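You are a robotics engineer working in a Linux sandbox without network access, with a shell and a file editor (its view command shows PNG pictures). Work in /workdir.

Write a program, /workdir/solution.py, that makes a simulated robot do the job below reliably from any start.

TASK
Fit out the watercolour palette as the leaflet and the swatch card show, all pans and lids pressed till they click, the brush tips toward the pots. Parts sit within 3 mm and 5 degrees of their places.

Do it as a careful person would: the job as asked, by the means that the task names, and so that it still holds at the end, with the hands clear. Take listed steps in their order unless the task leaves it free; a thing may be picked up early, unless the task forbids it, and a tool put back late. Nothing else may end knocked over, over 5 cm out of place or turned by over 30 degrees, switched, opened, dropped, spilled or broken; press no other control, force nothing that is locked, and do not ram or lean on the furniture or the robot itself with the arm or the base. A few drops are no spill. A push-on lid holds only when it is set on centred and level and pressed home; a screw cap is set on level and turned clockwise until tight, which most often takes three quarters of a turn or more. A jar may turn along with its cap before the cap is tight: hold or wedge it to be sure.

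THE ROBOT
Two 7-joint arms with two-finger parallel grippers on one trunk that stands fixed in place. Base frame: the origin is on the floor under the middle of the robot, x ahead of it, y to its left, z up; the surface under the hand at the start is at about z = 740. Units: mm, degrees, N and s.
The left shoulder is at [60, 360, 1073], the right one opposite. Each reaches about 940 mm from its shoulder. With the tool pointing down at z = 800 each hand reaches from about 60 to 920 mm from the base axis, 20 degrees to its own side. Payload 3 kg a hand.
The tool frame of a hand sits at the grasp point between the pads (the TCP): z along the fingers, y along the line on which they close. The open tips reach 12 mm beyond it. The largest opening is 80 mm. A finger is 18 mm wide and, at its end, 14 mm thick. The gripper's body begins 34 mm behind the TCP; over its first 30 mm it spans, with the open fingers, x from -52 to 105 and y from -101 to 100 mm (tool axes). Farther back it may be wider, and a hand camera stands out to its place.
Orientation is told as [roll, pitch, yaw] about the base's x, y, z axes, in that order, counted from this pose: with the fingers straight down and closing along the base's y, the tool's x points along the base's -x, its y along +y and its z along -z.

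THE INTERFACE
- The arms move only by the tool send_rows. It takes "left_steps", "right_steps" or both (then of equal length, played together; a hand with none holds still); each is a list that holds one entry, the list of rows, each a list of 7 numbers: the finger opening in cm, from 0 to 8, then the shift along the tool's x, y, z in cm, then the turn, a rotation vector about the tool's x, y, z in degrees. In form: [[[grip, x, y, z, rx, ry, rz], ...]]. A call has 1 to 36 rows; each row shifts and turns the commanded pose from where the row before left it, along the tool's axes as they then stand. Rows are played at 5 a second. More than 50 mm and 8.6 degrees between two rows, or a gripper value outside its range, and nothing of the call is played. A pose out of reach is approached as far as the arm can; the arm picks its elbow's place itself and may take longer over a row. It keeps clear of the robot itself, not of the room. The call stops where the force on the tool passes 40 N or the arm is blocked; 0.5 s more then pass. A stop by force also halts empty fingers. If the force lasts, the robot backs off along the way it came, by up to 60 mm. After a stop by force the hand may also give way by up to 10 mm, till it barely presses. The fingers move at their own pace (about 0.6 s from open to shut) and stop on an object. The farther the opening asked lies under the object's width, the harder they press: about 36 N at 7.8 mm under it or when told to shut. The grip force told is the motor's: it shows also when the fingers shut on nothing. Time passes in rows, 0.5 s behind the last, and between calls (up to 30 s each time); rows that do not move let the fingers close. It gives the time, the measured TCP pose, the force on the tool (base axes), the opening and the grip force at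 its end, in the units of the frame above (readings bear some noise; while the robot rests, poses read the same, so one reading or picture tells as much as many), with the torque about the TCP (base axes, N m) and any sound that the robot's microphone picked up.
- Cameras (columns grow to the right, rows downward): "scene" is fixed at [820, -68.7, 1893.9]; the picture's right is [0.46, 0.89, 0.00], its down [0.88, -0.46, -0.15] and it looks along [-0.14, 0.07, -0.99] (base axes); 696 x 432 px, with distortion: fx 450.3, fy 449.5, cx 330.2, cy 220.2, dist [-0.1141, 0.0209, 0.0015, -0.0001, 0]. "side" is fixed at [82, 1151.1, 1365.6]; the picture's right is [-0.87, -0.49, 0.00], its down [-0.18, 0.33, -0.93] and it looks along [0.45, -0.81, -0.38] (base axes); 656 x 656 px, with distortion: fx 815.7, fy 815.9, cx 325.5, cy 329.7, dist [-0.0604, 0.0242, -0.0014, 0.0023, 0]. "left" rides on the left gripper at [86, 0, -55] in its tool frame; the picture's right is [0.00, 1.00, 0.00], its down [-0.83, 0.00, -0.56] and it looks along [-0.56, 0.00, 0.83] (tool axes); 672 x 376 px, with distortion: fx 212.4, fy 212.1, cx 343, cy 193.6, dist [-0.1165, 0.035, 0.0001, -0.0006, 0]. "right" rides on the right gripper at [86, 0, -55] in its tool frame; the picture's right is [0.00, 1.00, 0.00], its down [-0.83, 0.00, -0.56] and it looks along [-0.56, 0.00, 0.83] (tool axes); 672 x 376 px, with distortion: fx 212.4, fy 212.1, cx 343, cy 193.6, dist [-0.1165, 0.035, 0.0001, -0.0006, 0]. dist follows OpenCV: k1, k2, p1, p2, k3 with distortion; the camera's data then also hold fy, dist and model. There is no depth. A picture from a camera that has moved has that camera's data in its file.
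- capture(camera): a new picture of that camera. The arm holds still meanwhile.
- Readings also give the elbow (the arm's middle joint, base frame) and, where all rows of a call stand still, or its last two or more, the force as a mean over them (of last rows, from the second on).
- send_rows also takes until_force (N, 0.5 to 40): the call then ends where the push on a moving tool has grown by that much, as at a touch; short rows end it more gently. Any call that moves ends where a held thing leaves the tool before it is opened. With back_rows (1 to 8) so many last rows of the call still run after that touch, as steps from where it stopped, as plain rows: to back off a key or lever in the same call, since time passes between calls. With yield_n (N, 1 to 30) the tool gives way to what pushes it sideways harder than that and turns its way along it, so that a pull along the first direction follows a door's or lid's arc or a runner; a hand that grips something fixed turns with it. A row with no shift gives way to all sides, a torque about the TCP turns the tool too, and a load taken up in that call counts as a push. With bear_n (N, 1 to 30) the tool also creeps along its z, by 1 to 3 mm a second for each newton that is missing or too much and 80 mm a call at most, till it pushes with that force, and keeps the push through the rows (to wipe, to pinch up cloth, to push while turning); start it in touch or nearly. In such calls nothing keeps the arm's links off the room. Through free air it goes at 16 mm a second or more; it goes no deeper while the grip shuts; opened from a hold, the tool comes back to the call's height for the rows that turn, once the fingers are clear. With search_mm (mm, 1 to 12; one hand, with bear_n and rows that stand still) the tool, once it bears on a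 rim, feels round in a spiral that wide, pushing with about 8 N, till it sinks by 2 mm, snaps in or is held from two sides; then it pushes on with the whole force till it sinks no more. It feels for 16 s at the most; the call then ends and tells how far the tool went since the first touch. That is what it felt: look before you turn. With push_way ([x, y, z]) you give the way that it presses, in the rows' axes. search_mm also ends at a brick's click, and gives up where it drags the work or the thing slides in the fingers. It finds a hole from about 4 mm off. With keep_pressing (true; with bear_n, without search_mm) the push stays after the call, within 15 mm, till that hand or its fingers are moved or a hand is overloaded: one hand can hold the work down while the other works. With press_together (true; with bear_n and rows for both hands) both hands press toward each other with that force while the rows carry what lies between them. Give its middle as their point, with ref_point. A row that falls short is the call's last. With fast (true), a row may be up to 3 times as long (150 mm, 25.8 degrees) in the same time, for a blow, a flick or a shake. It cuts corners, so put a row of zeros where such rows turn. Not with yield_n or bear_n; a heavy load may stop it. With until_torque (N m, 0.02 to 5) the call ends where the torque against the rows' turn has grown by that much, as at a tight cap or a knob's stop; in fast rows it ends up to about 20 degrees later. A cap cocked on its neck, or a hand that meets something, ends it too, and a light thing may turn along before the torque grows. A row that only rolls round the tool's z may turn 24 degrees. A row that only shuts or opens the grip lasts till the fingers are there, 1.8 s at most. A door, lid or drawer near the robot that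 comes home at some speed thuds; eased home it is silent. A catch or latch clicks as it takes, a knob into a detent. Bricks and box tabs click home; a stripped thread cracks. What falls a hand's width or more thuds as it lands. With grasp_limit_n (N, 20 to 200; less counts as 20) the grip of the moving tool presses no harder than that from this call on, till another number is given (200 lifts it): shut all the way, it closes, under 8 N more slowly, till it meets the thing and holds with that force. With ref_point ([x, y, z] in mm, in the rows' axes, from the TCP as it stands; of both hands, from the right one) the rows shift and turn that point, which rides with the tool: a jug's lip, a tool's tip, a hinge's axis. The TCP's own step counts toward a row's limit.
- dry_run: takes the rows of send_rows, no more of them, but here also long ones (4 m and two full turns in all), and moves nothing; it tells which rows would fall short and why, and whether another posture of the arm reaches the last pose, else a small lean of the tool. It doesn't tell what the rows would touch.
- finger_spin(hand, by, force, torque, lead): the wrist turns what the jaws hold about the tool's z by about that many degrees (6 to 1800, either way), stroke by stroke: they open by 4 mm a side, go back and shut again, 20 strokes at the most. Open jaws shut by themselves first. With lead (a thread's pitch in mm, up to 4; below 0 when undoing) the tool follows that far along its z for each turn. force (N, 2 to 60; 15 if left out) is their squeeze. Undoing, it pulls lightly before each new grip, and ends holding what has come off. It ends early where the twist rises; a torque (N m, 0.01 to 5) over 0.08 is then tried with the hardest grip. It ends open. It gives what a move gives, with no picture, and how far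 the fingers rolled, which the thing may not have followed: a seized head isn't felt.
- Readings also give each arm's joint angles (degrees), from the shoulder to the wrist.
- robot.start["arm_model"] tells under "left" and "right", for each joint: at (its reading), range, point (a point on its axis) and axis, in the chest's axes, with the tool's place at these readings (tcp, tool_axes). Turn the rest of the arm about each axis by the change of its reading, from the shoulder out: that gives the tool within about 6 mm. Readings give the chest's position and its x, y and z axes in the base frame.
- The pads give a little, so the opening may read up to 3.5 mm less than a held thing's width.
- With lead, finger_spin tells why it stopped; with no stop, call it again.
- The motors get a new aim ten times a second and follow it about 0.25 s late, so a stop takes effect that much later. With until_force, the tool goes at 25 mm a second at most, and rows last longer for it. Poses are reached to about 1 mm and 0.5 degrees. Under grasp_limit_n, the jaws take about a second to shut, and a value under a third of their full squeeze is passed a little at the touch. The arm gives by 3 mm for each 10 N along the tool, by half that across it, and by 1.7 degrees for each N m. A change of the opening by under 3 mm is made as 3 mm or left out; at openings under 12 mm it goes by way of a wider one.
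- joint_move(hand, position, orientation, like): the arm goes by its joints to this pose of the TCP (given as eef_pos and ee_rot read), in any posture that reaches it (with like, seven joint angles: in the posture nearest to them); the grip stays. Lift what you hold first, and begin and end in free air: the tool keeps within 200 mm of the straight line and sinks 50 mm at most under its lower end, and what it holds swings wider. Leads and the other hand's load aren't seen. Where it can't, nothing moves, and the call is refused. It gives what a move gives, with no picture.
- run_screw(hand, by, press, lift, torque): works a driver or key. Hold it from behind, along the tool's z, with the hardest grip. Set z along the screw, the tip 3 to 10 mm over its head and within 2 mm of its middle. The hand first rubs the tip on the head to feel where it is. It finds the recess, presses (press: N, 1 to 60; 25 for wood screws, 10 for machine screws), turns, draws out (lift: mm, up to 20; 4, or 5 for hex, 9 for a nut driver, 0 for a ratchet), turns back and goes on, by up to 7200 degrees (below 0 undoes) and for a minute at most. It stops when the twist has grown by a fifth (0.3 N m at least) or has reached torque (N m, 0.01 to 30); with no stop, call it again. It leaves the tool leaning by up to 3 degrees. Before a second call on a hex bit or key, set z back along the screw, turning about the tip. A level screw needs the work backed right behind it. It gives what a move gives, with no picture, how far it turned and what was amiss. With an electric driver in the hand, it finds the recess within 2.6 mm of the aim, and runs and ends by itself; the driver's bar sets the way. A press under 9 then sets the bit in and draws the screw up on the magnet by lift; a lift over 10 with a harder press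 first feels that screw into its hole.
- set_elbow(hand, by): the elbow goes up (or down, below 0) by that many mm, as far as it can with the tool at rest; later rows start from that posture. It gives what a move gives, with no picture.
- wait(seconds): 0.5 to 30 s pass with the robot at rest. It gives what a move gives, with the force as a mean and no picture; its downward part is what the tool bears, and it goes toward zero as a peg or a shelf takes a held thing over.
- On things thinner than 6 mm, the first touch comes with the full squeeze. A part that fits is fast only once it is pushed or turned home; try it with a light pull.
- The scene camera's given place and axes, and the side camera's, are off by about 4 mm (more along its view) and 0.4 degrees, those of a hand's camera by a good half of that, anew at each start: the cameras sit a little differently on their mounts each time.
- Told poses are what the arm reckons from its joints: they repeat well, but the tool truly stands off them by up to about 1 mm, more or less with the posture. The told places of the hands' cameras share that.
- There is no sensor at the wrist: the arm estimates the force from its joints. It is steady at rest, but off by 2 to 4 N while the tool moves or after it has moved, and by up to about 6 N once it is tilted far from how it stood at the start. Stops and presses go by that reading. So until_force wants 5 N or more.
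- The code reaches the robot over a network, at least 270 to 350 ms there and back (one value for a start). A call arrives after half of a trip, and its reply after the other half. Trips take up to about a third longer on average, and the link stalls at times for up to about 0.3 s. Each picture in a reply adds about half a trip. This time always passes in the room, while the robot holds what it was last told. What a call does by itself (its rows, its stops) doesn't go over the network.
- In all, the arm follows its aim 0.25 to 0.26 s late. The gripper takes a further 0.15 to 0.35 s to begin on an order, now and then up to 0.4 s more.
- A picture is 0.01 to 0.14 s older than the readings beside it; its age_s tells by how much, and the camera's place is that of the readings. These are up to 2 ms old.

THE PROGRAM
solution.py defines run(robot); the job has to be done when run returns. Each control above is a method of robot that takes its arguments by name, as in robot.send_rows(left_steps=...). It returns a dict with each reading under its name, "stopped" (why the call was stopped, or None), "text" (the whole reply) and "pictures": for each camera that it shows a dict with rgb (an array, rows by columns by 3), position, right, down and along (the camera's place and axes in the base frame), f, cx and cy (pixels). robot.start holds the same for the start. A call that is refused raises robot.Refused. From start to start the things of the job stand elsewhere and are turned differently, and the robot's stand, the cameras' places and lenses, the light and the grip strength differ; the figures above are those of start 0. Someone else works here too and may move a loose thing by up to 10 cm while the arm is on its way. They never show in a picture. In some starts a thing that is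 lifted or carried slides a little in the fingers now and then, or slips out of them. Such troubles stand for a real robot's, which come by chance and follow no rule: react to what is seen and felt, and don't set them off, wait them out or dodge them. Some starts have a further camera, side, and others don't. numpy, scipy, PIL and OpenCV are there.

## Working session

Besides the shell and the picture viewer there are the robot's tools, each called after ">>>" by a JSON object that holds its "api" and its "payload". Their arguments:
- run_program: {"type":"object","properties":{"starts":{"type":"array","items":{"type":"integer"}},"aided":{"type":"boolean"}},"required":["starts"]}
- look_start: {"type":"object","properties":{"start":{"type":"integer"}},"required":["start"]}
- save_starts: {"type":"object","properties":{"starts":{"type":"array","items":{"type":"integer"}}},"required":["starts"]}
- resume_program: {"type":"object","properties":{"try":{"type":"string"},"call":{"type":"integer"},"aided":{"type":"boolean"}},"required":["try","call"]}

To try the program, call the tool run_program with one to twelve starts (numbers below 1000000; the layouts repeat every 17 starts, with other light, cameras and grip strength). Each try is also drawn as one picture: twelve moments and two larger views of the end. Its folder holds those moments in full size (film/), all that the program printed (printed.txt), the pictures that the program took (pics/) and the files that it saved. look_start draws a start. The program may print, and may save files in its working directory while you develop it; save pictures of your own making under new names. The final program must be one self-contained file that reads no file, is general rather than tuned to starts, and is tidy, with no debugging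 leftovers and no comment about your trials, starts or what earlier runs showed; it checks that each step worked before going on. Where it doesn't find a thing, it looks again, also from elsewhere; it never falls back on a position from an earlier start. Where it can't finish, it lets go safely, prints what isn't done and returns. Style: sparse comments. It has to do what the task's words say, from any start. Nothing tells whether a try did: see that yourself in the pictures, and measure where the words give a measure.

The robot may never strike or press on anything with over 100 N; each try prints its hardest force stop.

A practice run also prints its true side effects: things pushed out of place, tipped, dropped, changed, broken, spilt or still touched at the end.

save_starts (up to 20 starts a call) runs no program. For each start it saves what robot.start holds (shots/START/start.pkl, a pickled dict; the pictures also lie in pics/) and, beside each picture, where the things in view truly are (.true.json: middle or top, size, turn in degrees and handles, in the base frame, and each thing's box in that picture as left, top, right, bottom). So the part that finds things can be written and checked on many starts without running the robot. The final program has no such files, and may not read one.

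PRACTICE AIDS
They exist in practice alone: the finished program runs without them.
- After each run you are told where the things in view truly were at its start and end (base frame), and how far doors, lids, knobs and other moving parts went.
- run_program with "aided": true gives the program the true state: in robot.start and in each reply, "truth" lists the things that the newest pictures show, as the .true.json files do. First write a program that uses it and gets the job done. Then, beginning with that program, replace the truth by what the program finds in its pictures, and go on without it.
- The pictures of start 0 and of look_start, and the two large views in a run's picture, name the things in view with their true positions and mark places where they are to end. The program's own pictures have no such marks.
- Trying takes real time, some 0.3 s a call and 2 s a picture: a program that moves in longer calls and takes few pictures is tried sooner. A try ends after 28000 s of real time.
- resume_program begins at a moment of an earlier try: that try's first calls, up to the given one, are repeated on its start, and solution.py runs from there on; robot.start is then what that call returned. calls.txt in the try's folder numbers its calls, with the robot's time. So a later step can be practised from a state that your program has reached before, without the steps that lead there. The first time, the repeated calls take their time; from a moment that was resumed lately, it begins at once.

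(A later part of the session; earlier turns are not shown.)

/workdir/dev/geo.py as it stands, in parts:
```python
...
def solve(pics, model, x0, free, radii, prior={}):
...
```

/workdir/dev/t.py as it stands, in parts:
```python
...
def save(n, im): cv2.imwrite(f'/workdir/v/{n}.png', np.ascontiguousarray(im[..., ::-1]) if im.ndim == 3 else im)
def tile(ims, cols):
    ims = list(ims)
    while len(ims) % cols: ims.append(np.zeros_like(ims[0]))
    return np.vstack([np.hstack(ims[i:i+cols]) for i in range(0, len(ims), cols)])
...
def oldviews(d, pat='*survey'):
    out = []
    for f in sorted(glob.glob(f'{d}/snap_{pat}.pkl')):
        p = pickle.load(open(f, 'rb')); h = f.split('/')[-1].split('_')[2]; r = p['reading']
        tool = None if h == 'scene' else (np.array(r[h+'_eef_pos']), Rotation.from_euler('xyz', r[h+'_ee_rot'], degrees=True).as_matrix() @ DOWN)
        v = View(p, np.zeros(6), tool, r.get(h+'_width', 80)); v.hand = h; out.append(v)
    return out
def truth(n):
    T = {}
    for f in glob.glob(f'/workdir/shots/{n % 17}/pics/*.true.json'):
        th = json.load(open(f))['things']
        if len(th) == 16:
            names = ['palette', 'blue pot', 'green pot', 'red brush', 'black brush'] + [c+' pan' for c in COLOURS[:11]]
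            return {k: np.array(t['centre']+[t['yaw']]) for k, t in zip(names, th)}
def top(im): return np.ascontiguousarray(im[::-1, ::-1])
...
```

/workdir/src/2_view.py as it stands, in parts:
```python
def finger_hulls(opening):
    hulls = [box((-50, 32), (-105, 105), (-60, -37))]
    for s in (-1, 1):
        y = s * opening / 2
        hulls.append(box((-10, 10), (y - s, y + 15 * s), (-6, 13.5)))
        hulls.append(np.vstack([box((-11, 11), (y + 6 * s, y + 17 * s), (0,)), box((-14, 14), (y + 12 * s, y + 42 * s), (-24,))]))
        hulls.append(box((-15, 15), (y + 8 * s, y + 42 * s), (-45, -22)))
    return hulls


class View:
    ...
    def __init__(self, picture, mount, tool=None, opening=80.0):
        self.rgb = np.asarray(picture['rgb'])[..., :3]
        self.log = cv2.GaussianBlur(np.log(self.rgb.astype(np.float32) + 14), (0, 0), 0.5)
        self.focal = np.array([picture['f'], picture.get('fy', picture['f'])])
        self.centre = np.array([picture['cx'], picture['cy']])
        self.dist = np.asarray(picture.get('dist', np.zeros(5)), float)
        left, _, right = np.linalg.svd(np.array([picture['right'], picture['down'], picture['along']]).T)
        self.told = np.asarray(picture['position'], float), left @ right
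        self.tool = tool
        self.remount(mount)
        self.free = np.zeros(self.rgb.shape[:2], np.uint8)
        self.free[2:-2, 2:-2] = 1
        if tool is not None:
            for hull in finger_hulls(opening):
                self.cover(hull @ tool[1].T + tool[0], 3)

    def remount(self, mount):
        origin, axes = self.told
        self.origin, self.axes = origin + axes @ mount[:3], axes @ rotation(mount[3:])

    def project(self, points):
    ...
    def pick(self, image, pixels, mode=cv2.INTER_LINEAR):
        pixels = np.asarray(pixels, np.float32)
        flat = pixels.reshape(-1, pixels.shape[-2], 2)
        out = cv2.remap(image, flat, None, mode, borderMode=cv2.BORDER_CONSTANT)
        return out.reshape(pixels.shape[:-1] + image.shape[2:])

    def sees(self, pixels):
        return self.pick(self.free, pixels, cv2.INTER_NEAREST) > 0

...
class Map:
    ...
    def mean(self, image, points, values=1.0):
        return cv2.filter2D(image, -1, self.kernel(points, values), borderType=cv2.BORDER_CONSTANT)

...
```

View /workdir/v/a.png

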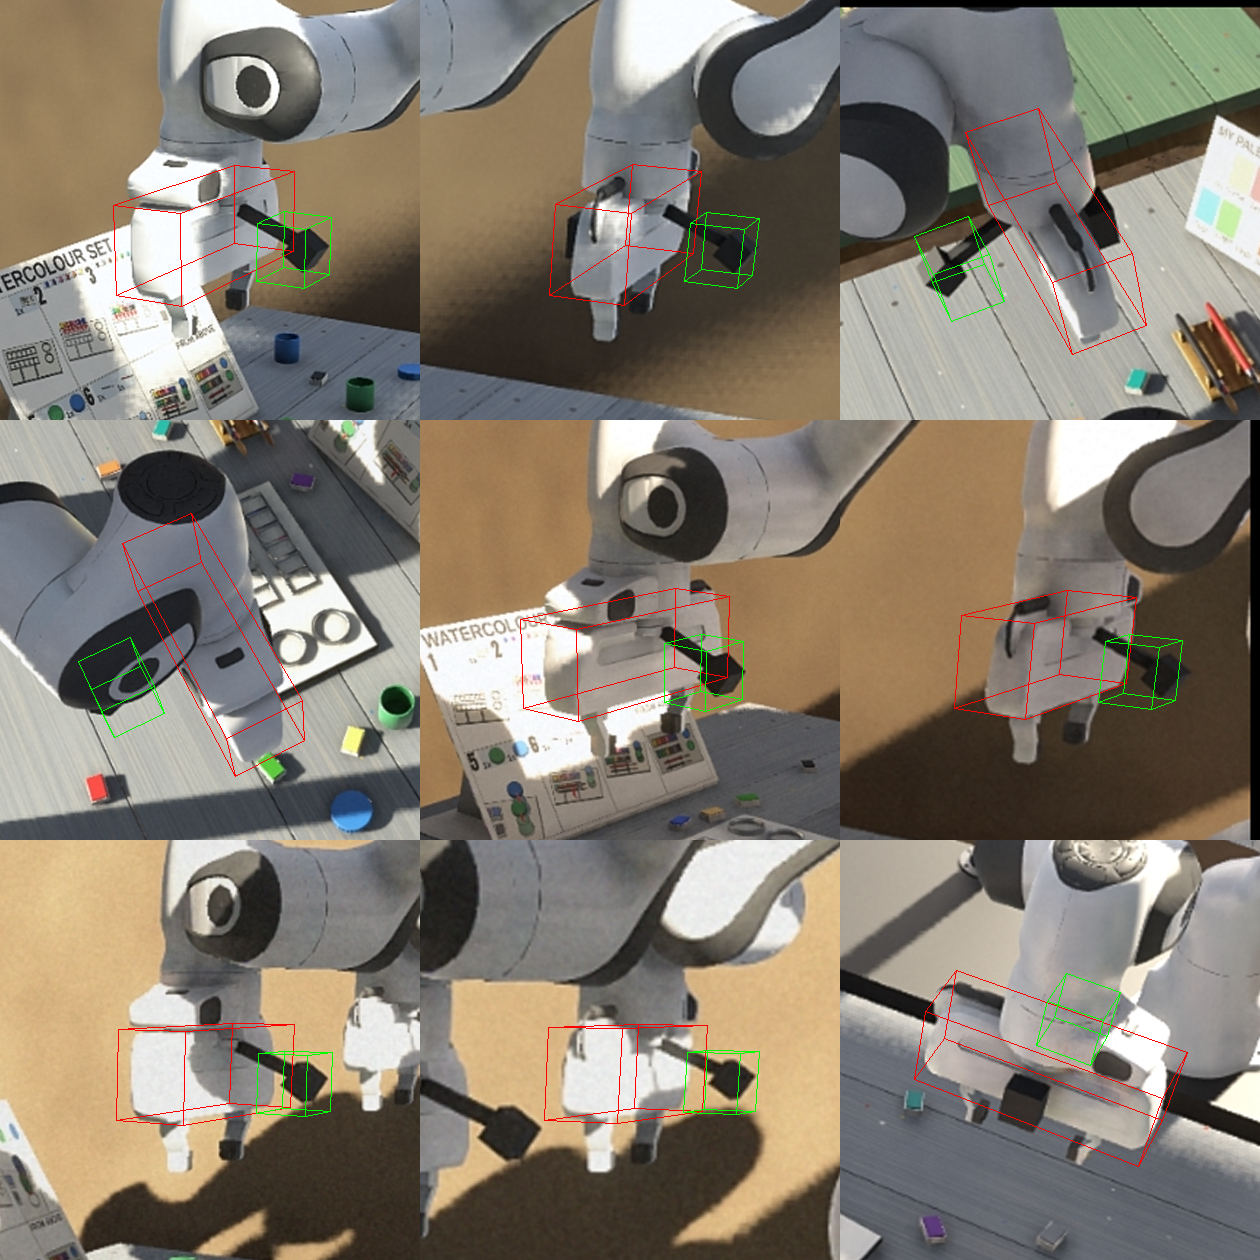

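```bash
cd /workdir
cat > src/1_model.py <<'E'
"""Fits out the watercolour palette: pans row by row, pots, lids, brushes.

Millimetres and degrees in the base frame. A pose is x, y, z of a thing's foot, its yaw and its tilt about x and y.
The palette's own axes are u (toward the pots) and v (toward the back row).
"""
import cv2
import numpy as np
from scipy.optimize import linear_sum_assignment
from scipy.spatial.transform import Rotation

TABLE = 740.0
HANDS = ('left', 'right')
DOWN = np.diag([-1.0, 1.0, -1.0])
UP = np.array([0.0, 0.0, 1.0])

# The order of the swatch card, as the leaflet lays it out.
COLOURS = ('yellow', 'orange', 'red', 'pink', 'purple', 'blue', 'teal', 'green', 'beige', 'brown', 'grey', 'black')
WELLS = {c: (-117.5 + 27.0 * (i % 6), 52.0 - 54.0 * (i // 6)) for i, c in enumerate(COLOURS)}
RINGS = {'blue': (97.0, 52.0), 'green': (97.0, -8.0)}
BRUSH_PLACES = {'red': (-20.0, -47.0), 'black': (-20.0, -75.0)}
CLIPS = [(u, v) for u in (-79.5, 2.5) for _, v in BRUSH_PLACES.values()]
PLATE, WALL, RING, CLIP = 12.0, 15.5, 19.0, 25.5


def turn(yaw):
    c, s = np.cos(np.radians(yaw)), np.sin(np.radians(yaw))
    return np.array([[c, -s, 0.0], [s, c, 0.0], [0.0, 0.0, 1.0]])


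def rotation(vector):
    return cv2.Rodrigues(np.radians(np.asarray(vector, float)))[0]


def tool_axes(yaw, lean=0.0):
    """Lean tips the fingers away from the camera's side, about the line on which they close."""
    return turn(yaw) @ rotation([0, -lean, 0]) @ DOWN


def wrap(angle, period=360.0):
    return (angle + period / 2) % period - period / 2


def pose_at(x, y, z=TABLE, yaw=0.0):
    return np.array([x, y, z, yaw, 0.0, 0.0])


def axes_of(pose):
    return rotation([pose[4], pose[5], 0]) @ turn(pose[3])


def placed(points, pose):
    return np.asarray(points, float) @ axes_of(pose).T + pose[:3]


def box(xs, ys, zs):
    return np.array([(x, y, z) for x in xs for y in ys for z in zs], float)


def edge(start, end, spacing, facing=0):
    """Rows of an outline: point, tangent, and the side (1 outer, -1 inner, 0 any) from which it shows."""
    start, end = np.array(start, float), np.array(end, float)
    length = np.linalg.norm(end - start)
    way = (end - start) / length
    along = np.linspace(1.5, length - 1.5, max(2, round(length / spacing)))
    return np.array([(*(start + way * t), *way, facing) for t in along])


def rectangle(x, y, z, width, length, spacing, facing=0):
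    corners = [(x + i * width / 2, y + j * length / 2, z) for i, j in ((-1, -1), (1, -1), (1, 1), (-1, 1))]
    return np.vstack([edge(corners[i - 1], corners[i], spacing, facing) for i in range(4)])


def circle(x, y, z, radius, count, facing=0):
    angles = np.arange(count) * 2 * np.pi / count
    return np.array([(x + radius * c, y + radius * s, z, -s, c, 0, facing) for c, s in zip(np.cos(angles), np.sin(angles))])


E
cat > src/3_fit.py <<'E'
class Trace:
    """How strong an edge one picture has at each offset across each visible point of an outline."""
    STEP = 0.25

    def __init__(self, view, outline, pose, reach):
        points, tangents = placed(outline[:, :3], pose), outline[:, 3:6] @ axes_of(pose).T
        rays = view.origin - points
        distances = np.linalg.norm(rays, axis=1)
        facing = outline[:, 6] * np.einsum('ij,ij->i', np.cross(tangents, axes_of(pose)[:, 2]), rays) / distances
        pixels = view.project(points)
        ways = view.project(points + 0.2 * tangents) - pixels
        keep = view.sees(pixels) & ((outline[:, 6] == 0) | (facing > 0.08)) & (distances < 480)
        self.view, self.outline, self.points, self.pixels = view, outline[keep], outline[keep, :3], pixels[keep]
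        ways = ways[keep] / np.linalg.norm(ways[keep], axis=1, keepdims=True)
        self.normals = ways[:, ::-1] * [1, -1]
        self.offsets = np.arange(-reach, reach + 0.01, self.STEP)
        self.strength = np.zeros((len(ways), len(self.offsets)), np.float32)
        if len(ways):
            across = self.pixels[:, None] + self.normals[:, None] * self.offsets[:, None]
            samples = [view.pick(view.image, across + ways[:, None] * k, cv2.INTER_CUBIC) for k in (-1.2, 0, 1.2)]
            profile = sum(samples) / 3
            slope = cv2.GaussianBlur(np.gradient(profile, self.STEP, axis=1), (7, 1), 1.3)
            slant = (samples[2] - samples[0]) / 2.4
            strength = np.sqrt((slope ** 2).mean(2)) - 0.5 * cv2.GaussianBlur(np.sqrt((slant ** 2).mean(2)), (7, 1), 1.5)
            self.strength = np.maximum(strength, 0) / (profile.mean((1, 2))[:, None] + 30) * view.sees(across)
        self.rows = np.arange(len(ways))

    def shifts(self, pose):
        return np.einsum('ij,ij->i', self.view.project(placed(self.points, pose)) - self.pixels, self.normals)

    def support(self, shifts):
        cells = np.clip(np.rint((shifts - self.offsets[0]) / self.STEP).astype(int), 0, len(self.offsets) - 1)
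        strength = self.strength[self.rows, cells]
        return strength / (strength + 0.04)

    def nearest(self, shifts, width):
        """The offset of the likeliest edge for each point, and its weight."""
        s = self.strength
        peak = np.zeros(s.shape, bool)
        peak[:, 1:-1] = (s[:, 1:-1] > s[:, :-2]) & (s[:, 1:-1] >= s[:, 2:]) & (s[:, :-2] > 0) & (s[:, 2:] > 0)
        likely = peak * s ** 2 / (s ** 2 + 0.025 ** 2) / (1 + ((self.offsets - shifts[:, None]) / width) ** 2) ** 2
        best = np.clip(likely.argmax(1), 1, len(self.offsets) - 2)
        before, at, after = (s[self.rows, best + k] for k in (-1, 0, 1))
        offsets = self.offsets[best] + self.STEP * np.clip((after - before) / (4 * at - 2 * before - 2 * after + 1e-9), -0.5, 0.5)
        return offsets, likely[self.rows, best]


def settle(traces, shifts, values, prior, spread):
    """Robust least squares of the values that move the outlines; shifts(values) lists them for each trace."""
    free = np.flatnonzero(spread)
    base = shifts(values)
    slopes = np.stack([np.concatenate(shifts(values + 0.02 * np.eye(len(values))[i])) - np.concatenate(base) for i in free], 1) / 0.02
    splits = np.cumsum([len(b) for b in base])[:-1]
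    base, change = np.concatenate(base), np.zeros(len(free))
    stiffness = 1 / np.asarray(spread, float)[free] ** 2
    for width in (2.5, 2.0, 1.5, 1.2, 1.0, 1.0, 1.0):
        found = [t.nearest(s, width) for t, s in zip(traces, np.split(base + slopes @ change, splits))]
        offsets, weights = (np.concatenate(part) for part in zip(*found))
        weighted = slopes.T * weights
        change = np.linalg.solve(weighted @ slopes + np.diag(stiffness), weighted @ (offsets - base) + stiffness * (prior - values)[free])
    values = values.copy()
    values[free] += change
    return values


def fit(views, outline, pose, spread, search=(0, 0)):
    """The pose that lays an outline on the pictures' edges, and the share of it that they bear out.

    Spread tells how far each number of the pose may be off; search is a range in mm and degrees that is tried throughout.
    """
    pose = np.array(pose, float)
    if search[0]:
        size = np.linalg.norm(outline[:, :2], axis=1).max()
        shifts = np.arange(-search[0], search[0] + 0.01, 0.7)
        turns = np.linspace(-search[1], search[1], 1 + 2 * int(np.ceil(np.radians(search[1]) * size / 0.8)))
        steps = box(shifts, shifts, turns)
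        score = np.zeros(len(steps))
        for view in views:
            trace = Trace(view, outline[::1 + len(outline) // 300], pose, 3 + 2.5 * search[0])
            slopes = np.stack([trace.shifts(pose + np.eye(6)[i]) for i in (0, 1, 3)])
            score += trace.support(steps @ slopes).sum(1)
        pose[[0, 1, 3]] += steps[score.argmax()]
    prior = pose.copy()
    for _ in range(2):
        traces = [Trace(view, outline, pose, 4) for view in views]
        pose = settle(traces, lambda p: [t.shifts(p) for t in traces], pose, prior, spread)
    weights = np.concatenate([t.nearest(t.shifts(pose), 1.5)[1] for t in traces])
    return pose, float(weights.sum() / max(len(weights), 0.2 * len(outline)))


E
python - <<'E'
import re
s=open('/workdir/src/2_view.py').read()
s=s.replace("""        hulls.append(np.vstack([box((-11, 11), (y + 6 * s, y + 17 * s), (0,)), box((-14, 14), (y + 12 * s, y + 42 * s), (-24,))]))
        hulls.append(box((-15, 15), (y + 8 * s, y + 42 * s), (-45, -22)))""","""        hulls.append(np.vstack([box((-10, 10), (y + 6 * s, y + 16 * s), (0,)), box((-12, 12), (y + 10 * s, y + 28 * s), (-22,))]))
        hulls.append(box((-12, 12), (y + 4 * s, y + 28 * s), (-45, -22)))""")
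s=s.replace("""        self.log = cv2.GaussianBlur(np.log(self.rgb.astype(np.float32) + 14), (0, 0), 0.5)
""","""        self.image = cv2.GaussianBlur(self.rgb.astype(np.float32), (0, 0), 0.5)
        self.log = np.log(self.image + 14)
""")
s=s.replace("""        pixels = np.asarray(pixels, np.float32)
        flat""","""        pixels = np.asarray(pixels, np.float32)
        if not pixels.size:
            return np.zeros(pixels.shape[:-1] + image.shape[2:], image.dtype)
        flat""")
open('/workdir/src/2_view.py','w').write(s)
E
cat >> dev/t.py <<'E'
def overlay(view, items, f=2, crop=None):
    im = cv2.resize(view.rgb, None, fx=f, fy=f, interpolation=cv2.INTER_CUBIC)
    allp = []
    for outline, pose in items:
        t = Trace(view, outline, pose, 3); w = t.nearest(t.shifts(pose), 1.5)[1] if len(t.rows) else []
        for (u, v), k in zip(t.pixels, w):
            cv2.circle(im, (int(((u+.5)*f-.5)*16), int(((v+.5)*f-.5)*16)), 14, (0, 255, 0) if k > .4 else (255, 0, 255), -1, cv2.LINE_AA, 4); allp.append((u, v))
    if crop:
        c = (np.mean(allp, 0) if allp else np.array([336, 188]))*f
        im = cv2.getRectSubPix(im, (crop, crop), tuple(map(float, c)))
    return top(im)
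C0 = np.array([-0.63,0.23,0.44,-0.07,-0.25,-0.14])
E
cat > /tmp/a.py <<'E'
exec(open('/workdir/dev/t.py').read())
V=oldviews('/workdir/runs/007_start0','*')
for v in V: v.remount(C0)
PAN=np.vstack([rectangle(0,0,12,18,28,1.5,-1),rectangle(0,0,10.5,18,28,1.5,1),rectangle(0,0,0,20,30,1.5,1)])
T=truth(0); print(T)
ims=[]
for i in (0,7,14,21,28):
    v=V[i]; k=min((k for k in T if 'pan' in k),key=lambda k:np.linalg.norm(T[k][:2]-v.tool[0][:2]))
    t=time.time(); p,q=fit([v],PAN,pose_at(*T[k][:2],740,T[k][3]),[2,2,0,5,0,0],(4,6)); print(k,np.round(p,2),q,T[k],time.time()-t)
    p2,q2=fit([V[i+1]],PAN,p,[2,2,0,5,0,0],(3,3)); print('   grip',np.round(p2,2),q2,np.round(V[i+1].tool[0],1))
    ims+=[overlay(v,[(PAN,p)],5,420),overlay(V[i+1],[(PAN,p2)],5,420)]
save('a',tile(ims[:9],3))
v=V[0]; save('b',np.vstack([top(v.rgb*(0.5+0.5*v.free[...,None])).astype(np.uint8) for v in V[:2]]))
E
python /tmp/a.py
```

```text
{'palette': array([590.,   0., 753., -90.]), 'blue pot': array([ 863., -423.,  759.,  -87.]), 'green pot': array([ 684., -297.,  759., -107.]), 'red brush': array([757., 202., 758., -87.]), 'black brush': array([717., 200., 758., -87.]), 'yellow pan': array([ 425., -430.,  746.,    0.]), 'orange pan': array([450., 211., 746., 143.]), 'red pan': array([ 577., -331.,  746.,   92.]), 'pink pan': array([550., 244., 746.,  -2.]), 'purple pan': array([693., 336., 746.,  76.]), 'blue pan': array([ 515., -189.,  746.,   40.]), 'teal pan': array([719.,  60., 746., 159.]), 'green pan': array([ 738., -172.,  746.,   -7.]), 'beige pan': array([ 484., -270.,  746., -156.]), 'brown pan': array([411., -14., 746., 172.]), 'grey pan': array([463., 105., 746., 172.])}
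red pan [ 577.69 -329.05  740.     91.82    0.      0.  ] 0.7744638109778428 [ 577. -331.  746.   92.] 0.011791467666625977
   grip [ 579.58 -328.15  740.     92.36    0.      0.  ] 0.5808616628822227 [ 576.9 -329.9  756.8]
yellow pan [ 425.94 -428.49  740.     -1.93    0.      0.  ] 0.6696978382697361 [ 425. -430.  746.    0.] 0.007878780364990234
   grip [ 4.2661e+02 -4.3009e+02  7.4000e+02  1.6000e-01  0.0000e+00  0.0000e+00] 0.7502861433896991 [ 424.5 -428.8  757.2]
blue pan [ 516.   -187.17  740.     40.88    0.      0.  ] 0.7818382221020516 [ 515. -189.  746.   40.] 0.00703740119934082
   grip [ 516.52 -185.96  740.     40.43    0.      0.  ] 0.7946298855183251 [ 515.7 -187.8  757.3]
beige pan [ 483.62 -267.93  740.   -155.82    0.      0.  ] 0.6960481167595505 [ 484. -270.  746. -156.] 0.008502721786499023
   grip [ 485.6  -268.1   740.   -155.72    0.      0.  ] 0.8007862526204713 [ 484.8 -268.2  757.4]
brown pan [411.4  -12.37 740.   172.2    0.     0.  ] 0.7424508171663692 [411. -14. 746. 172.] 0.0071599483489990234
   grip [411.88 -15.46 740.   172.19   0.     0.  ] 0.8068664410927948 [411.8 -12.4 757.7]
```

View /workdir/v/a.png

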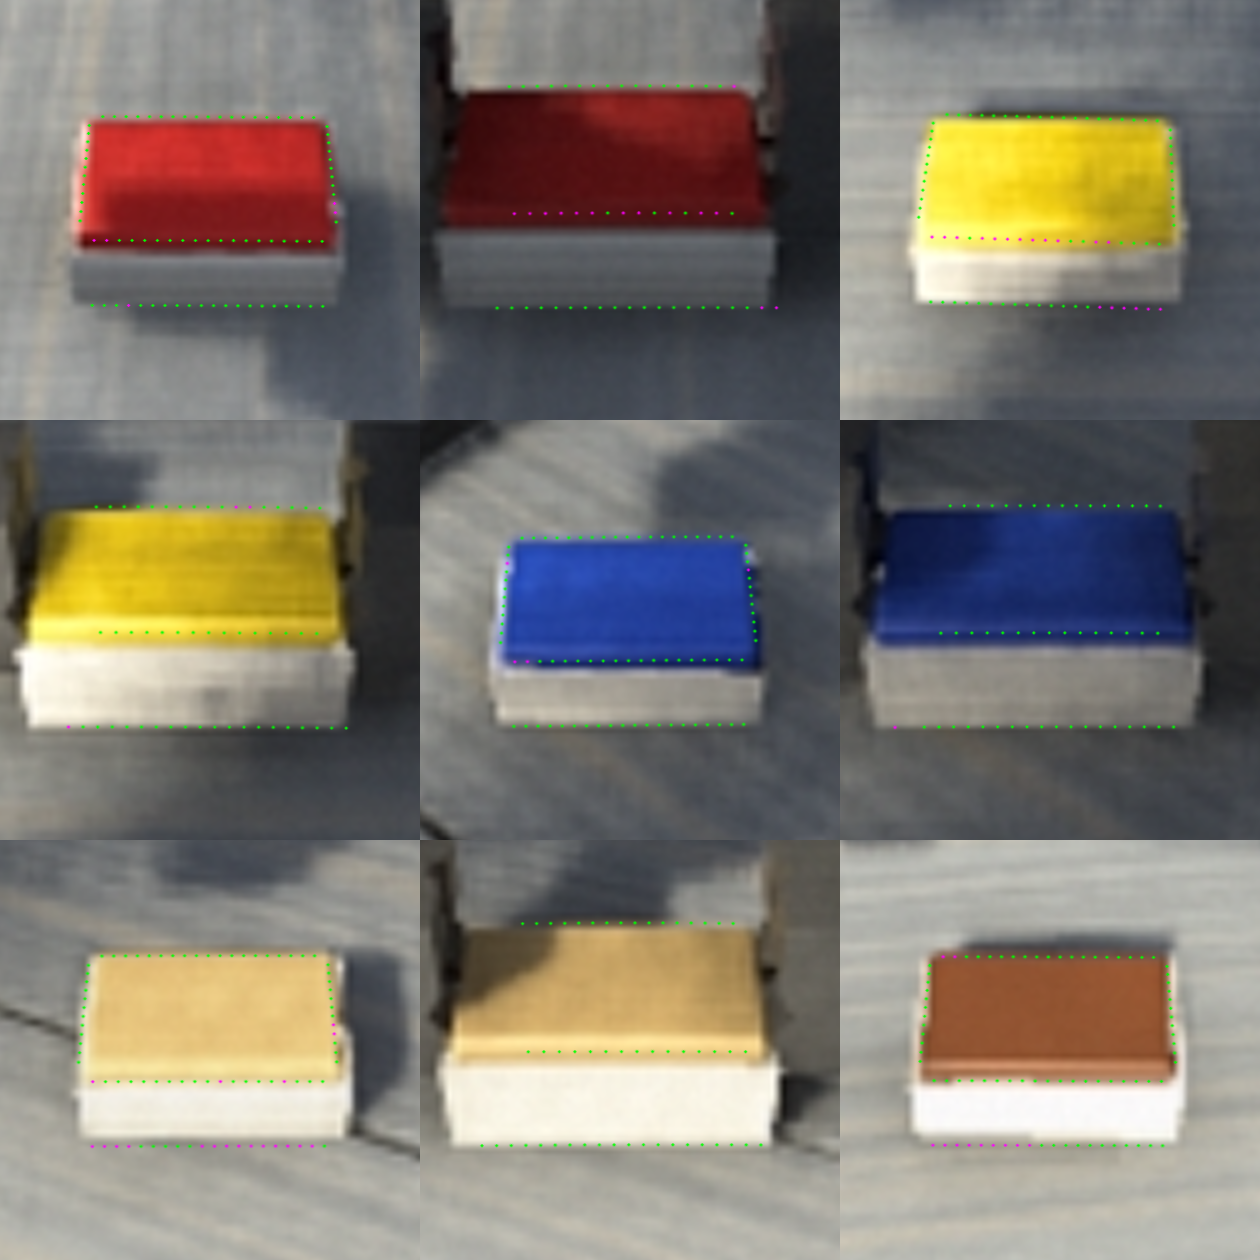

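View /workdir/v/b.png

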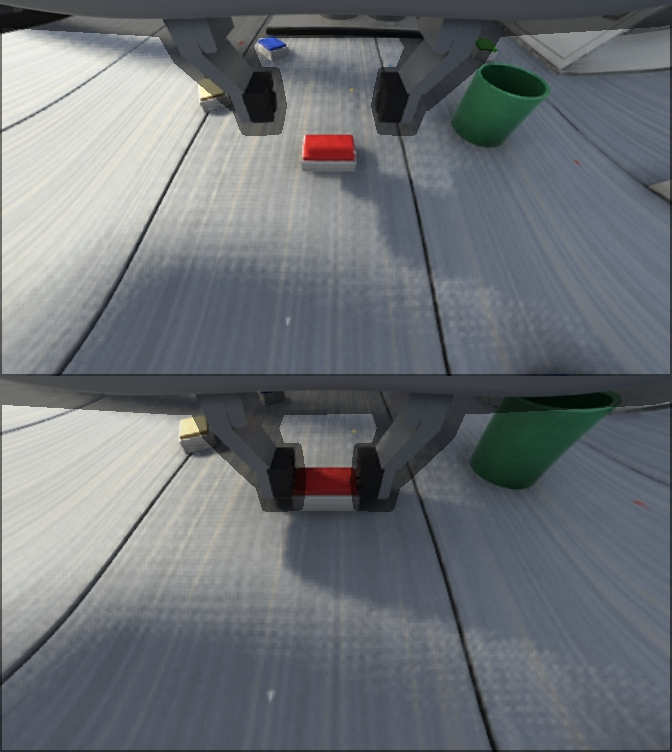

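```bash
cd /workdir; cat >> dev/t.py <<'E'
def fitshape(groups, make, g0, gspread, mount=None, mspread=np.zeros(6), rounds=3, pspread=(3,3,0,3,0,0)):
    """groups: list of (views, pose); make(g) -> outline. Fits geometry g, poses, mount."""
    n = len(g0); mount = C0 if mount is None else mount
    vals = np.concatenate([g0, mount] + [p for _, p in groups]).astype(float)
    spread = np.concatenate([gspread, mspread] + [pspread]*len(groups)); prior = vals.copy()
    for r in range(rounds):
        o = make(vals[:n]); tr = []
        for k, (vs, _) in enumerate(groups):
            for v in vs:
                v.remount(vals[n:n+6]); t = Trace(v, np.c_[o, np.arange(len(o))], vals[n+6+6*k:n+12+6*k], 4); t.k = k; tr.append(t)
        def sh(x):
            o = make(x[:n]); out = []
            for t in tr:
                t.view.remount(x[n:n+6]); t.points = o[t.outline[:, 7].astype(int), :3]; out.append(t.shifts(x[n+6+6*t.k:n+12+6*t.k]))
            return out
        vals = settle(tr, sh, vals, prior, spread)
    s = sh(vals); fitshape.res = [(t, t.nearest(a, 1.5)[0]-a, t.nearest(a, 1.5)[1]) for t, a in zip(tr, s)]
    print('geom', np.round(vals[:n], 2), 'mount', np.round(vals[n:n+6], 2), 'q', np.round(np.mean(np.concatenate([r[2] for r in fitshape.res])), 3))
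    return vals[:n], vals[n:n+6], vals[n+6:].reshape(-1, 6)
def rect(x,y,z,w,l,n1,n2,facing=0):
    c=[np.array((x+i*w/2,y+j*l/2,z)) for i,j in ((-1,-1),(1,-1),(1,1),(-1,1))]
    return np.vstack([edge(c[i-1],c[i],np.linalg.norm(c[i]-c[i-1])/(n2,n1)[i%2],facing) for i in range(4)])
def orth(v, pose, xs, ys, z, res=0.1):
    X, Y = np.meshgrid(np.arange(*xs, res), np.arange(*ys, res)[::-1])
    im = v.pick(v.rgb, v.project(placed(np.stack([X, Y, 0*X+z], -1), pose)), cv2.INTER_CUBIC).copy()
    for u in range(int(xs[0]), int(xs[1])+1):
        if u % 5 == 0: cv2.line(im, (int((u-xs[0])/res), 0), (int((u-xs[0])/res), 8 if u % 10 else 20), (255, 0, 0))
    for u in range(int(ys[0]), int(ys[1])+1):
        if u % 5 == 0: cv2.line(im, (0, int((ys[1]-u)/res)), (8 if u % 10 else 20, int((ys[1]-u)/res)), (255, 0, 0))
    return im
E
cat > /tmp/a.py <<'E'
exec(open('/workdir/dev/t.py').read())
np.set_printoptions(suppress=True,linewidth=150)
V=oldviews('/workdir/runs/006_start0','*')
print([(i,v.hand,np.round(v.tool[0])) for i,v in enumerate(V[:12])])
def pal(g):
    pu,pv,pw,pl,pz,u0,v0,v1,ww,wl,wz,ow,ol,ru,rv0,rv1,ro,rz,ri=g
    o=[rect(pu,pv,pz,pw,pl,60,40,-1), rect(pu,pv,pz,pw,pl,60,40,1)]
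    for v in (v0,v1):
        o+=[rect(u0,v,wz,ow,ol,40,10,-1),rect(u0,v,pz,ow,ol,40,10,1)]
        for k in range(6): o+=[rect(u0+27*(k-2.5),v,wz,ww,wl,5,7,1),rect(u0+27*(k-2.5),v,pz,ww,wl,5,7,-1)]
    for v in (rv0,rv1): o+=[circle(ru,v,rz,ro,40,-1),circle(ru,v,pz,ro,40,1),circle(ru,v,rz,ri,40,1),circle(ru,v,pz,ri,40,-1)]
    return np.vstack(o)
g0=np.array([0,0,285,179.5,12,-48.5,52.5,-1.5,21,31,15.5,165.3,37.3,97.5,52.5,-7.5,24,19,21])
gs=np.full(len(g0),2.); gs[:2]=0
g,m,P=fitshape([(V[:12],pose_at(589.88,1.43,740,-90))],pal,g0,gs,mspread=np.r_[2,2,2,.4,.4,.4],rounds=5); print(P)
save('a',np.vstack([np.hstack([orth(V[i],P[0],(-150,150),(-95,95),z,.45) for i,z in r]) for r in (((0,12),(1,12)),((2,12),(3,12)))]))
save('b',np.vstack([overlay(V[i],[(pal(g),P[0])]) for i in (8,10)]))
E
python /tmp/a.py
```

```text
[(0, 'right', array([634.,  -0., 834.])), (1, 'right', array([590.,  44., 834.])), (2, 'right', array([590., -44., 834.])), (3, 'right', array([592.,   2., 862.])), (4, 'right', array([674.,  70., 773.])), (5, 'right', array([671.,   0., 774.])), (6, 'right', array([ 668., -100.,  773.])), (7, 'right', array([635., -60., 780.])), (8, 'right', array([620.,  62., 781.])), (9, 'right', array([530.,  20., 790.])), (10, 'right', array([530., 110., 789.])), (11, 'right', array([575.,  30., 786.]))]
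geom [  0.     0.   285.13 179.9   12.16 -48.41  52.47  -1.47  21.12  31.34  15.78 165.38  37.46  97.09  52.29  -7.66  23.92  19.23  20.64] mount [-0.68  0.42  0.17 -0.06 -0.23 -0.15] q 0.72
[[589.86958615   1.55013208 740.         -89.98739672   0.           0.        ]]
```

View /workdir/v/b.png

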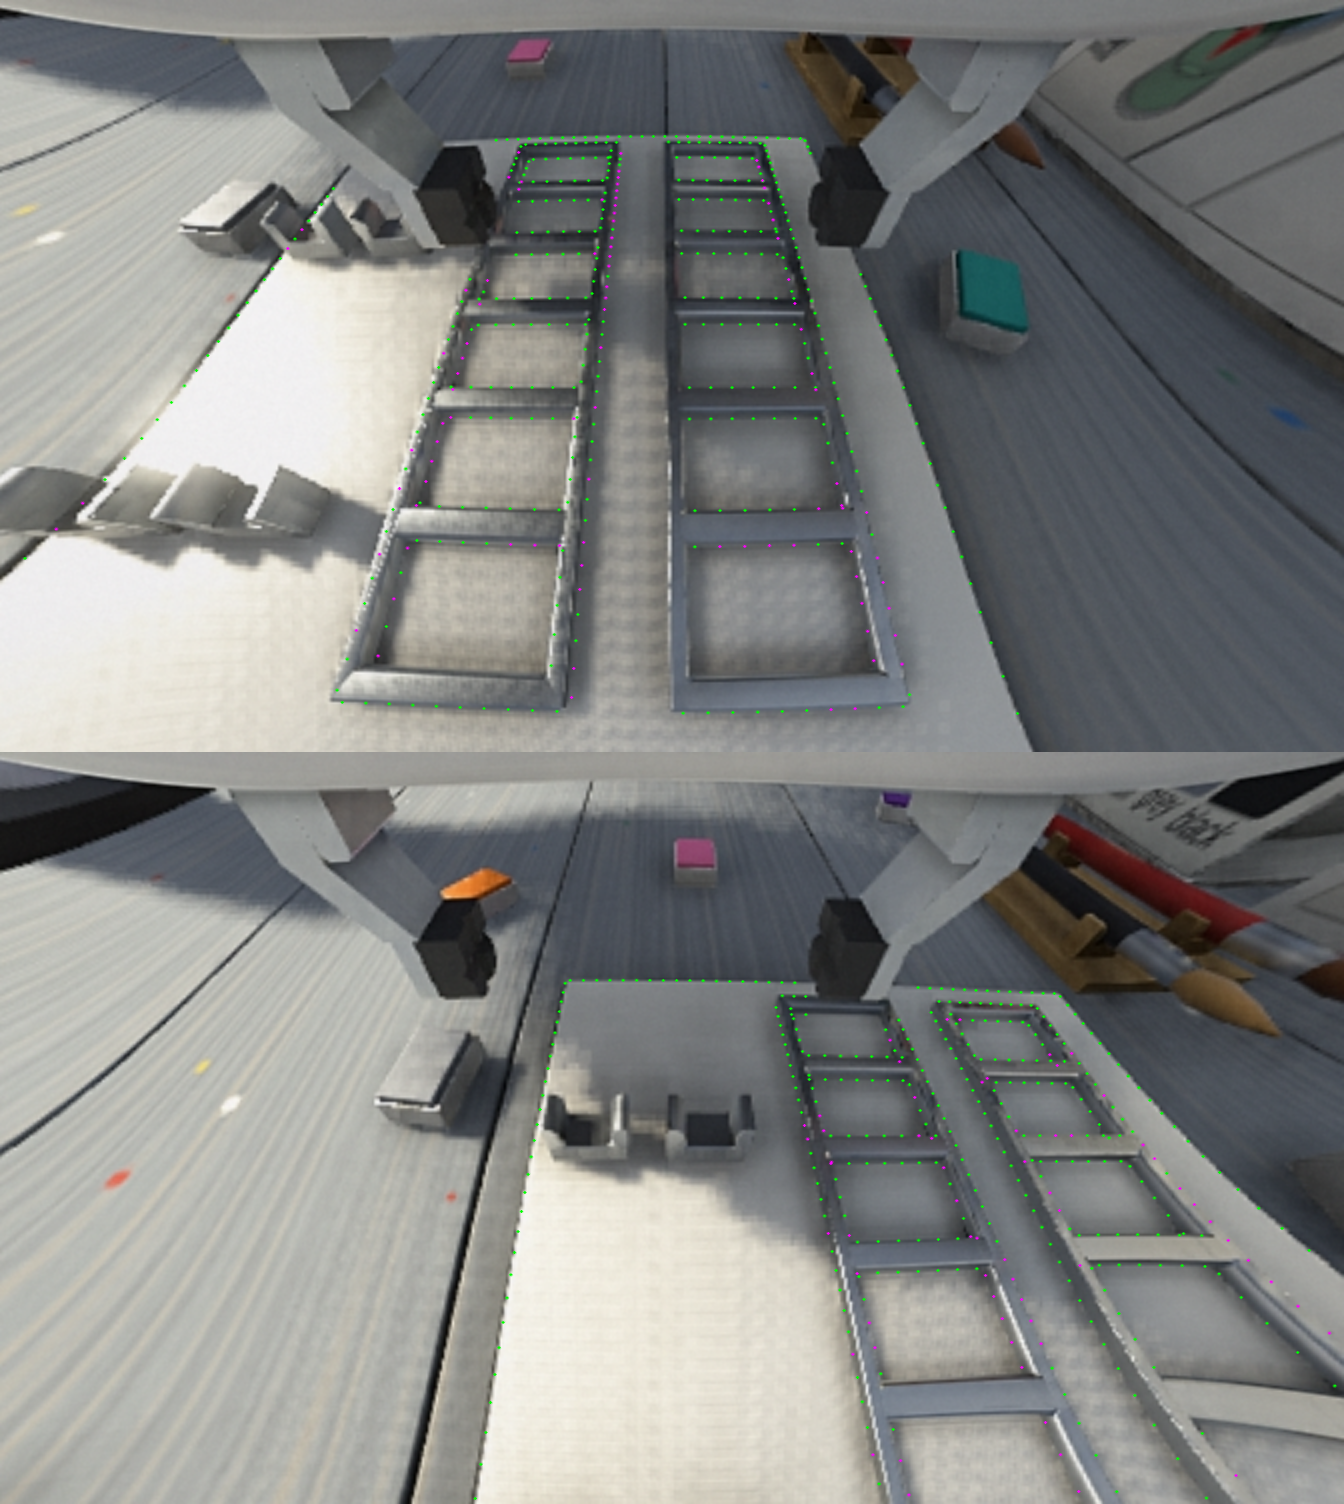

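```bash
cd /workdir; cat > /tmp/a.py <<'E'
exec(open('/workdir/dev/t.py').read())
np.set_printoptions(suppress=True,linewidth=150,precision=2)
C0=np.array([-0.68,0.42,0.17,-0.06,-0.23,-0.15])
V=oldviews('/workdir/runs/006_start0','*'); W=oldviews('/workdir/runs/007_start0','*'); X=oldviews('/workdir/runs/009_start0','*')
for v in V+W+X: v.remount(C0)
T=truth(0)
def pan(g):
    a,b,z,h,w,l=g
    return np.vstack([rect(0,0,z,a,b,10,16,-1),rect(0,0,h,a,b,10,16,1),rect(0,0,0,w,l,10,16,1)])
def near(p,vs,r=150): return [v for v in vs if v.hand=='right' and np.linalg.norm(v.origin-p[:3])<r and v.sees(v.project(p[None,None,:3]))[0,0]]
G=[]
for k in T:
    if 'pan' in k and 'grey' not in k:
        vs=near(T[k],V+X,170)+[W[i] for i in (0,7,14,21,28) if np.linalg.norm(W[i].tool[0][:2]-T[k][:2])<5]
        print(k,len(vs))
        if len(vs)>1:
            p,q=fit(vs,pan([18.6,28.6,12,9.5,20,30]),pose_at(T[k][0]+.5,T[k][1]+1.7,740,T[k][3]),[2,2,0,3,0,0],(2,2)); G.append((vs,p))
g,m,P=fitshape(G,pan,[18.6,28.6,12,9.5,20,30],np.full(6,2.),C0,rounds=5,pspread=(3,3,.2,3,0,0)); print(P)
ims=[]
for (vs,_),p in zip(G,P):
    ims+=[overlay(v,[(pan(g),p)],4,310) for v in sorted(vs,key=lambda v:np.linalg.norm(v.origin-p[:3]))[:2]]
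save('a',tile(ims[:16],4))
E
python /tmp/a.py
```

```text
yellow pan 1
orange pan 0
red pan 5
pink pan 0
purple pan 0
blue pan 9
teal pan 2
green pan 2
beige pan 2
brown pan 2
geom [17.96 28.15 12.22 10.   18.79 28.72] mount [-0.68  0.42  0.17 -0.06 -0.23 -0.15] q 0.801
[[ 577.89 -330.04  740.31   92.27    0.      0.  ]
 [ 515.86 -187.73  740.04   39.84    0.      0.  ]
 [ 719.23   61.4   740.24  158.6     0.      0.  ]
 [ 738.81 -170.56  739.95   -6.7     0.      0.  ]
 [ 484.14 -267.66  739.99 -156.02    0.      0.  ]
 [ 411.04  -13.12  740.52  171.36    0.      0.  ]]
```

View /workdir/v/a.png

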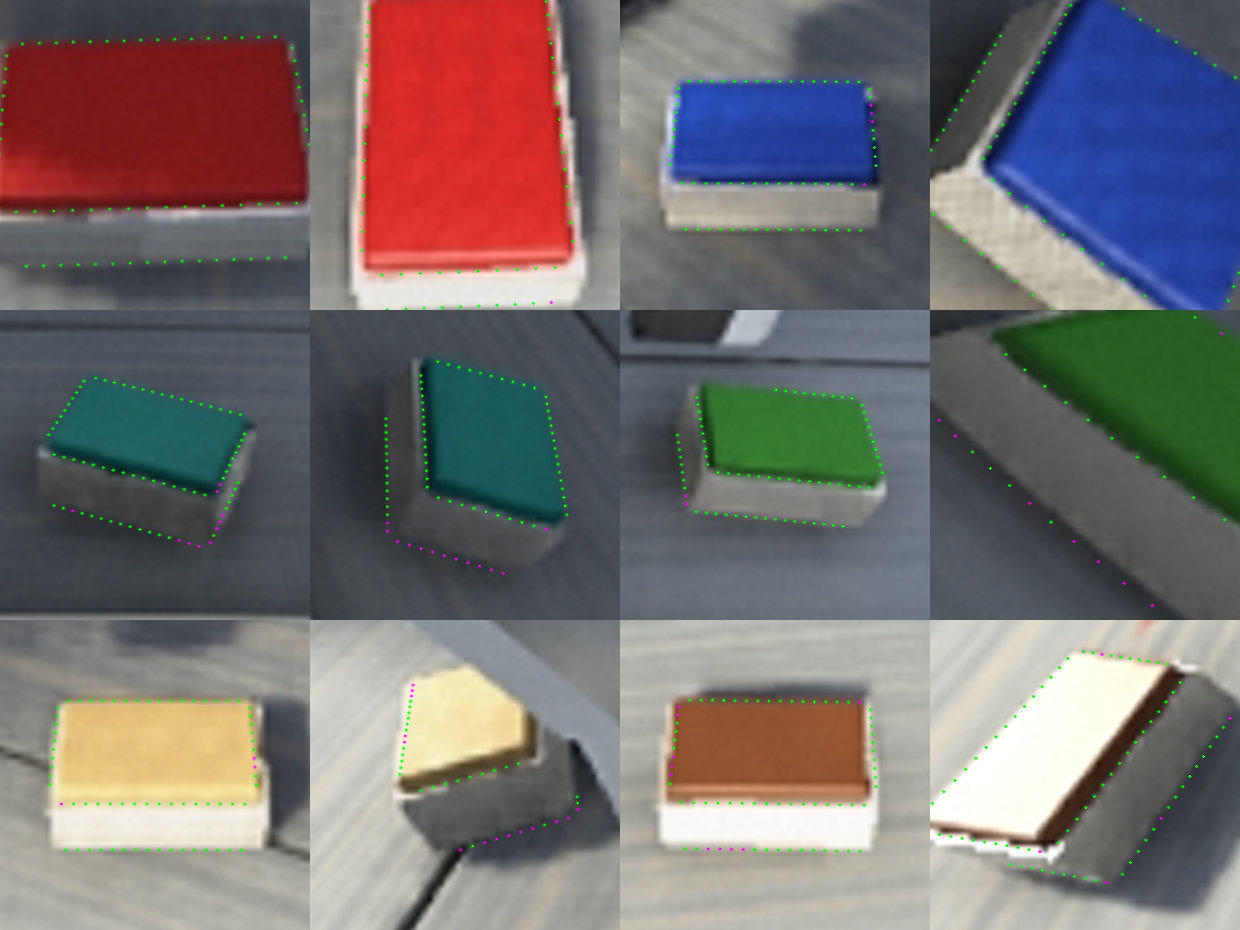

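```bash
cd /workdir; sed -i 's/^C0 = .*/C0 = np.array([-0.68,0.42,0.17,-0.06,-0.23,-0.15]); np.set_printoptions(suppress=True,linewidth=170,precision=2)/' dev/t.py; cat > /tmp/a.py <<'E'
exec(open('/workdir/dev/t.py').read())
V=oldviews('/workdir/runs/006_start0','*'); W=oldviews('/workdir/runs/007_start0','*'); X=oldviews('/workdir/runs/009_start0','*')
for v in V+W+X: v.remount(C0)
T=truth(0)
def near(p,vs,r=150): return [v for v in vs if v.hand=='right' and np.linalg.norm(v.origin-p[:3])<r and v.sees(v.project(p[None,None,:3]))[0,0]]
def pot(g):
    a,b,z,c,z2=g
    return np.vstack([circle(0,0,z,a,60,-1),circle(0,0,z2,b,60,1),circle(0,0,0,c,60,1)])
def lid(g):
    a,z,c=g
    return np.vstack([circle(0,0,z,a,60),circle(0,0,0,c,60,1)])
ims=[]
p=pose_at(684.5,-295.5); vs=near(p,V+W+[X[0],X[6]],200); print(len(vs))
g,m,P=fitshape([(vs,p),([X[0]],pose_at(863.5,-421.5))],pot,[20,18,38,20,38],np.r_[2,2,2,2,2.],C0,rounds=5,pspread=(3,3,0,0,0,0)); print(P)
ims+=[overlay(v,[(pot(g),P[0])],3,310) for v in sorted(vs,key=lambda v:np.linalg.norm(v.origin-p[:3]))[:4]]
G=[(near(p,V+X[:n],200),p) for p,n in ((pose_at(665.7,-451.8),13),(pose_at(732.3,-100.8),19))]; print([len(a) for a,_ in G])
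g,m,P=fitshape(G,lid,[22.3,12,22.3],np.full(3,2.),C0,rounds=5,pspread=(3,3,0,0,0,0)); print(P)
for (vs,_),p in zip(G,P): ims+=[overlay(v,[(lid(g),p)],3,310) for v in sorted(vs,key=lambda v:np.linalg.norm(v.origin-p[:3]))[:4]]
save('a',tile(ims,4))
p=pose_at(737.3,202.5,740,-87)
print([(np.round(v.tool[0]),np.round(v.origin)) for v in V[26:29]])
save('b',np.vstack([orth(V[i],p,(-100,100),(-40,40),18,.16) for i in (26,27,28)]))
E
python /tmp/a.py
```

```text
8
geom [19.92 18.32 38.53 18.03 38.46] mount [-0.68  0.42  0.17 -0.06 -0.23 -0.15] q 0.651
[[ 685.81 -295.69  740.      0.      0.      0.  ]
 [ 863.63 -421.39  740.      0.      0.      0.  ]]
[4, 4]
geom [22.29 12.76 21.64] mount [-0.68  0.42  0.17 -0.06 -0.23 -0.15] q 0.677
[[ 665.73 -451.6   740.      0.      0.      0.  ]
 [ 731.63 -101.47  740.      0.      0.      0.  ]]
[(array([779., 201., 800.]), array([705., 199., 868.])), (array([777., 200., 793.]), array([692., 199., 848.])), (array([750., 175., 820.]), array([707., 248., 875.]))]
```

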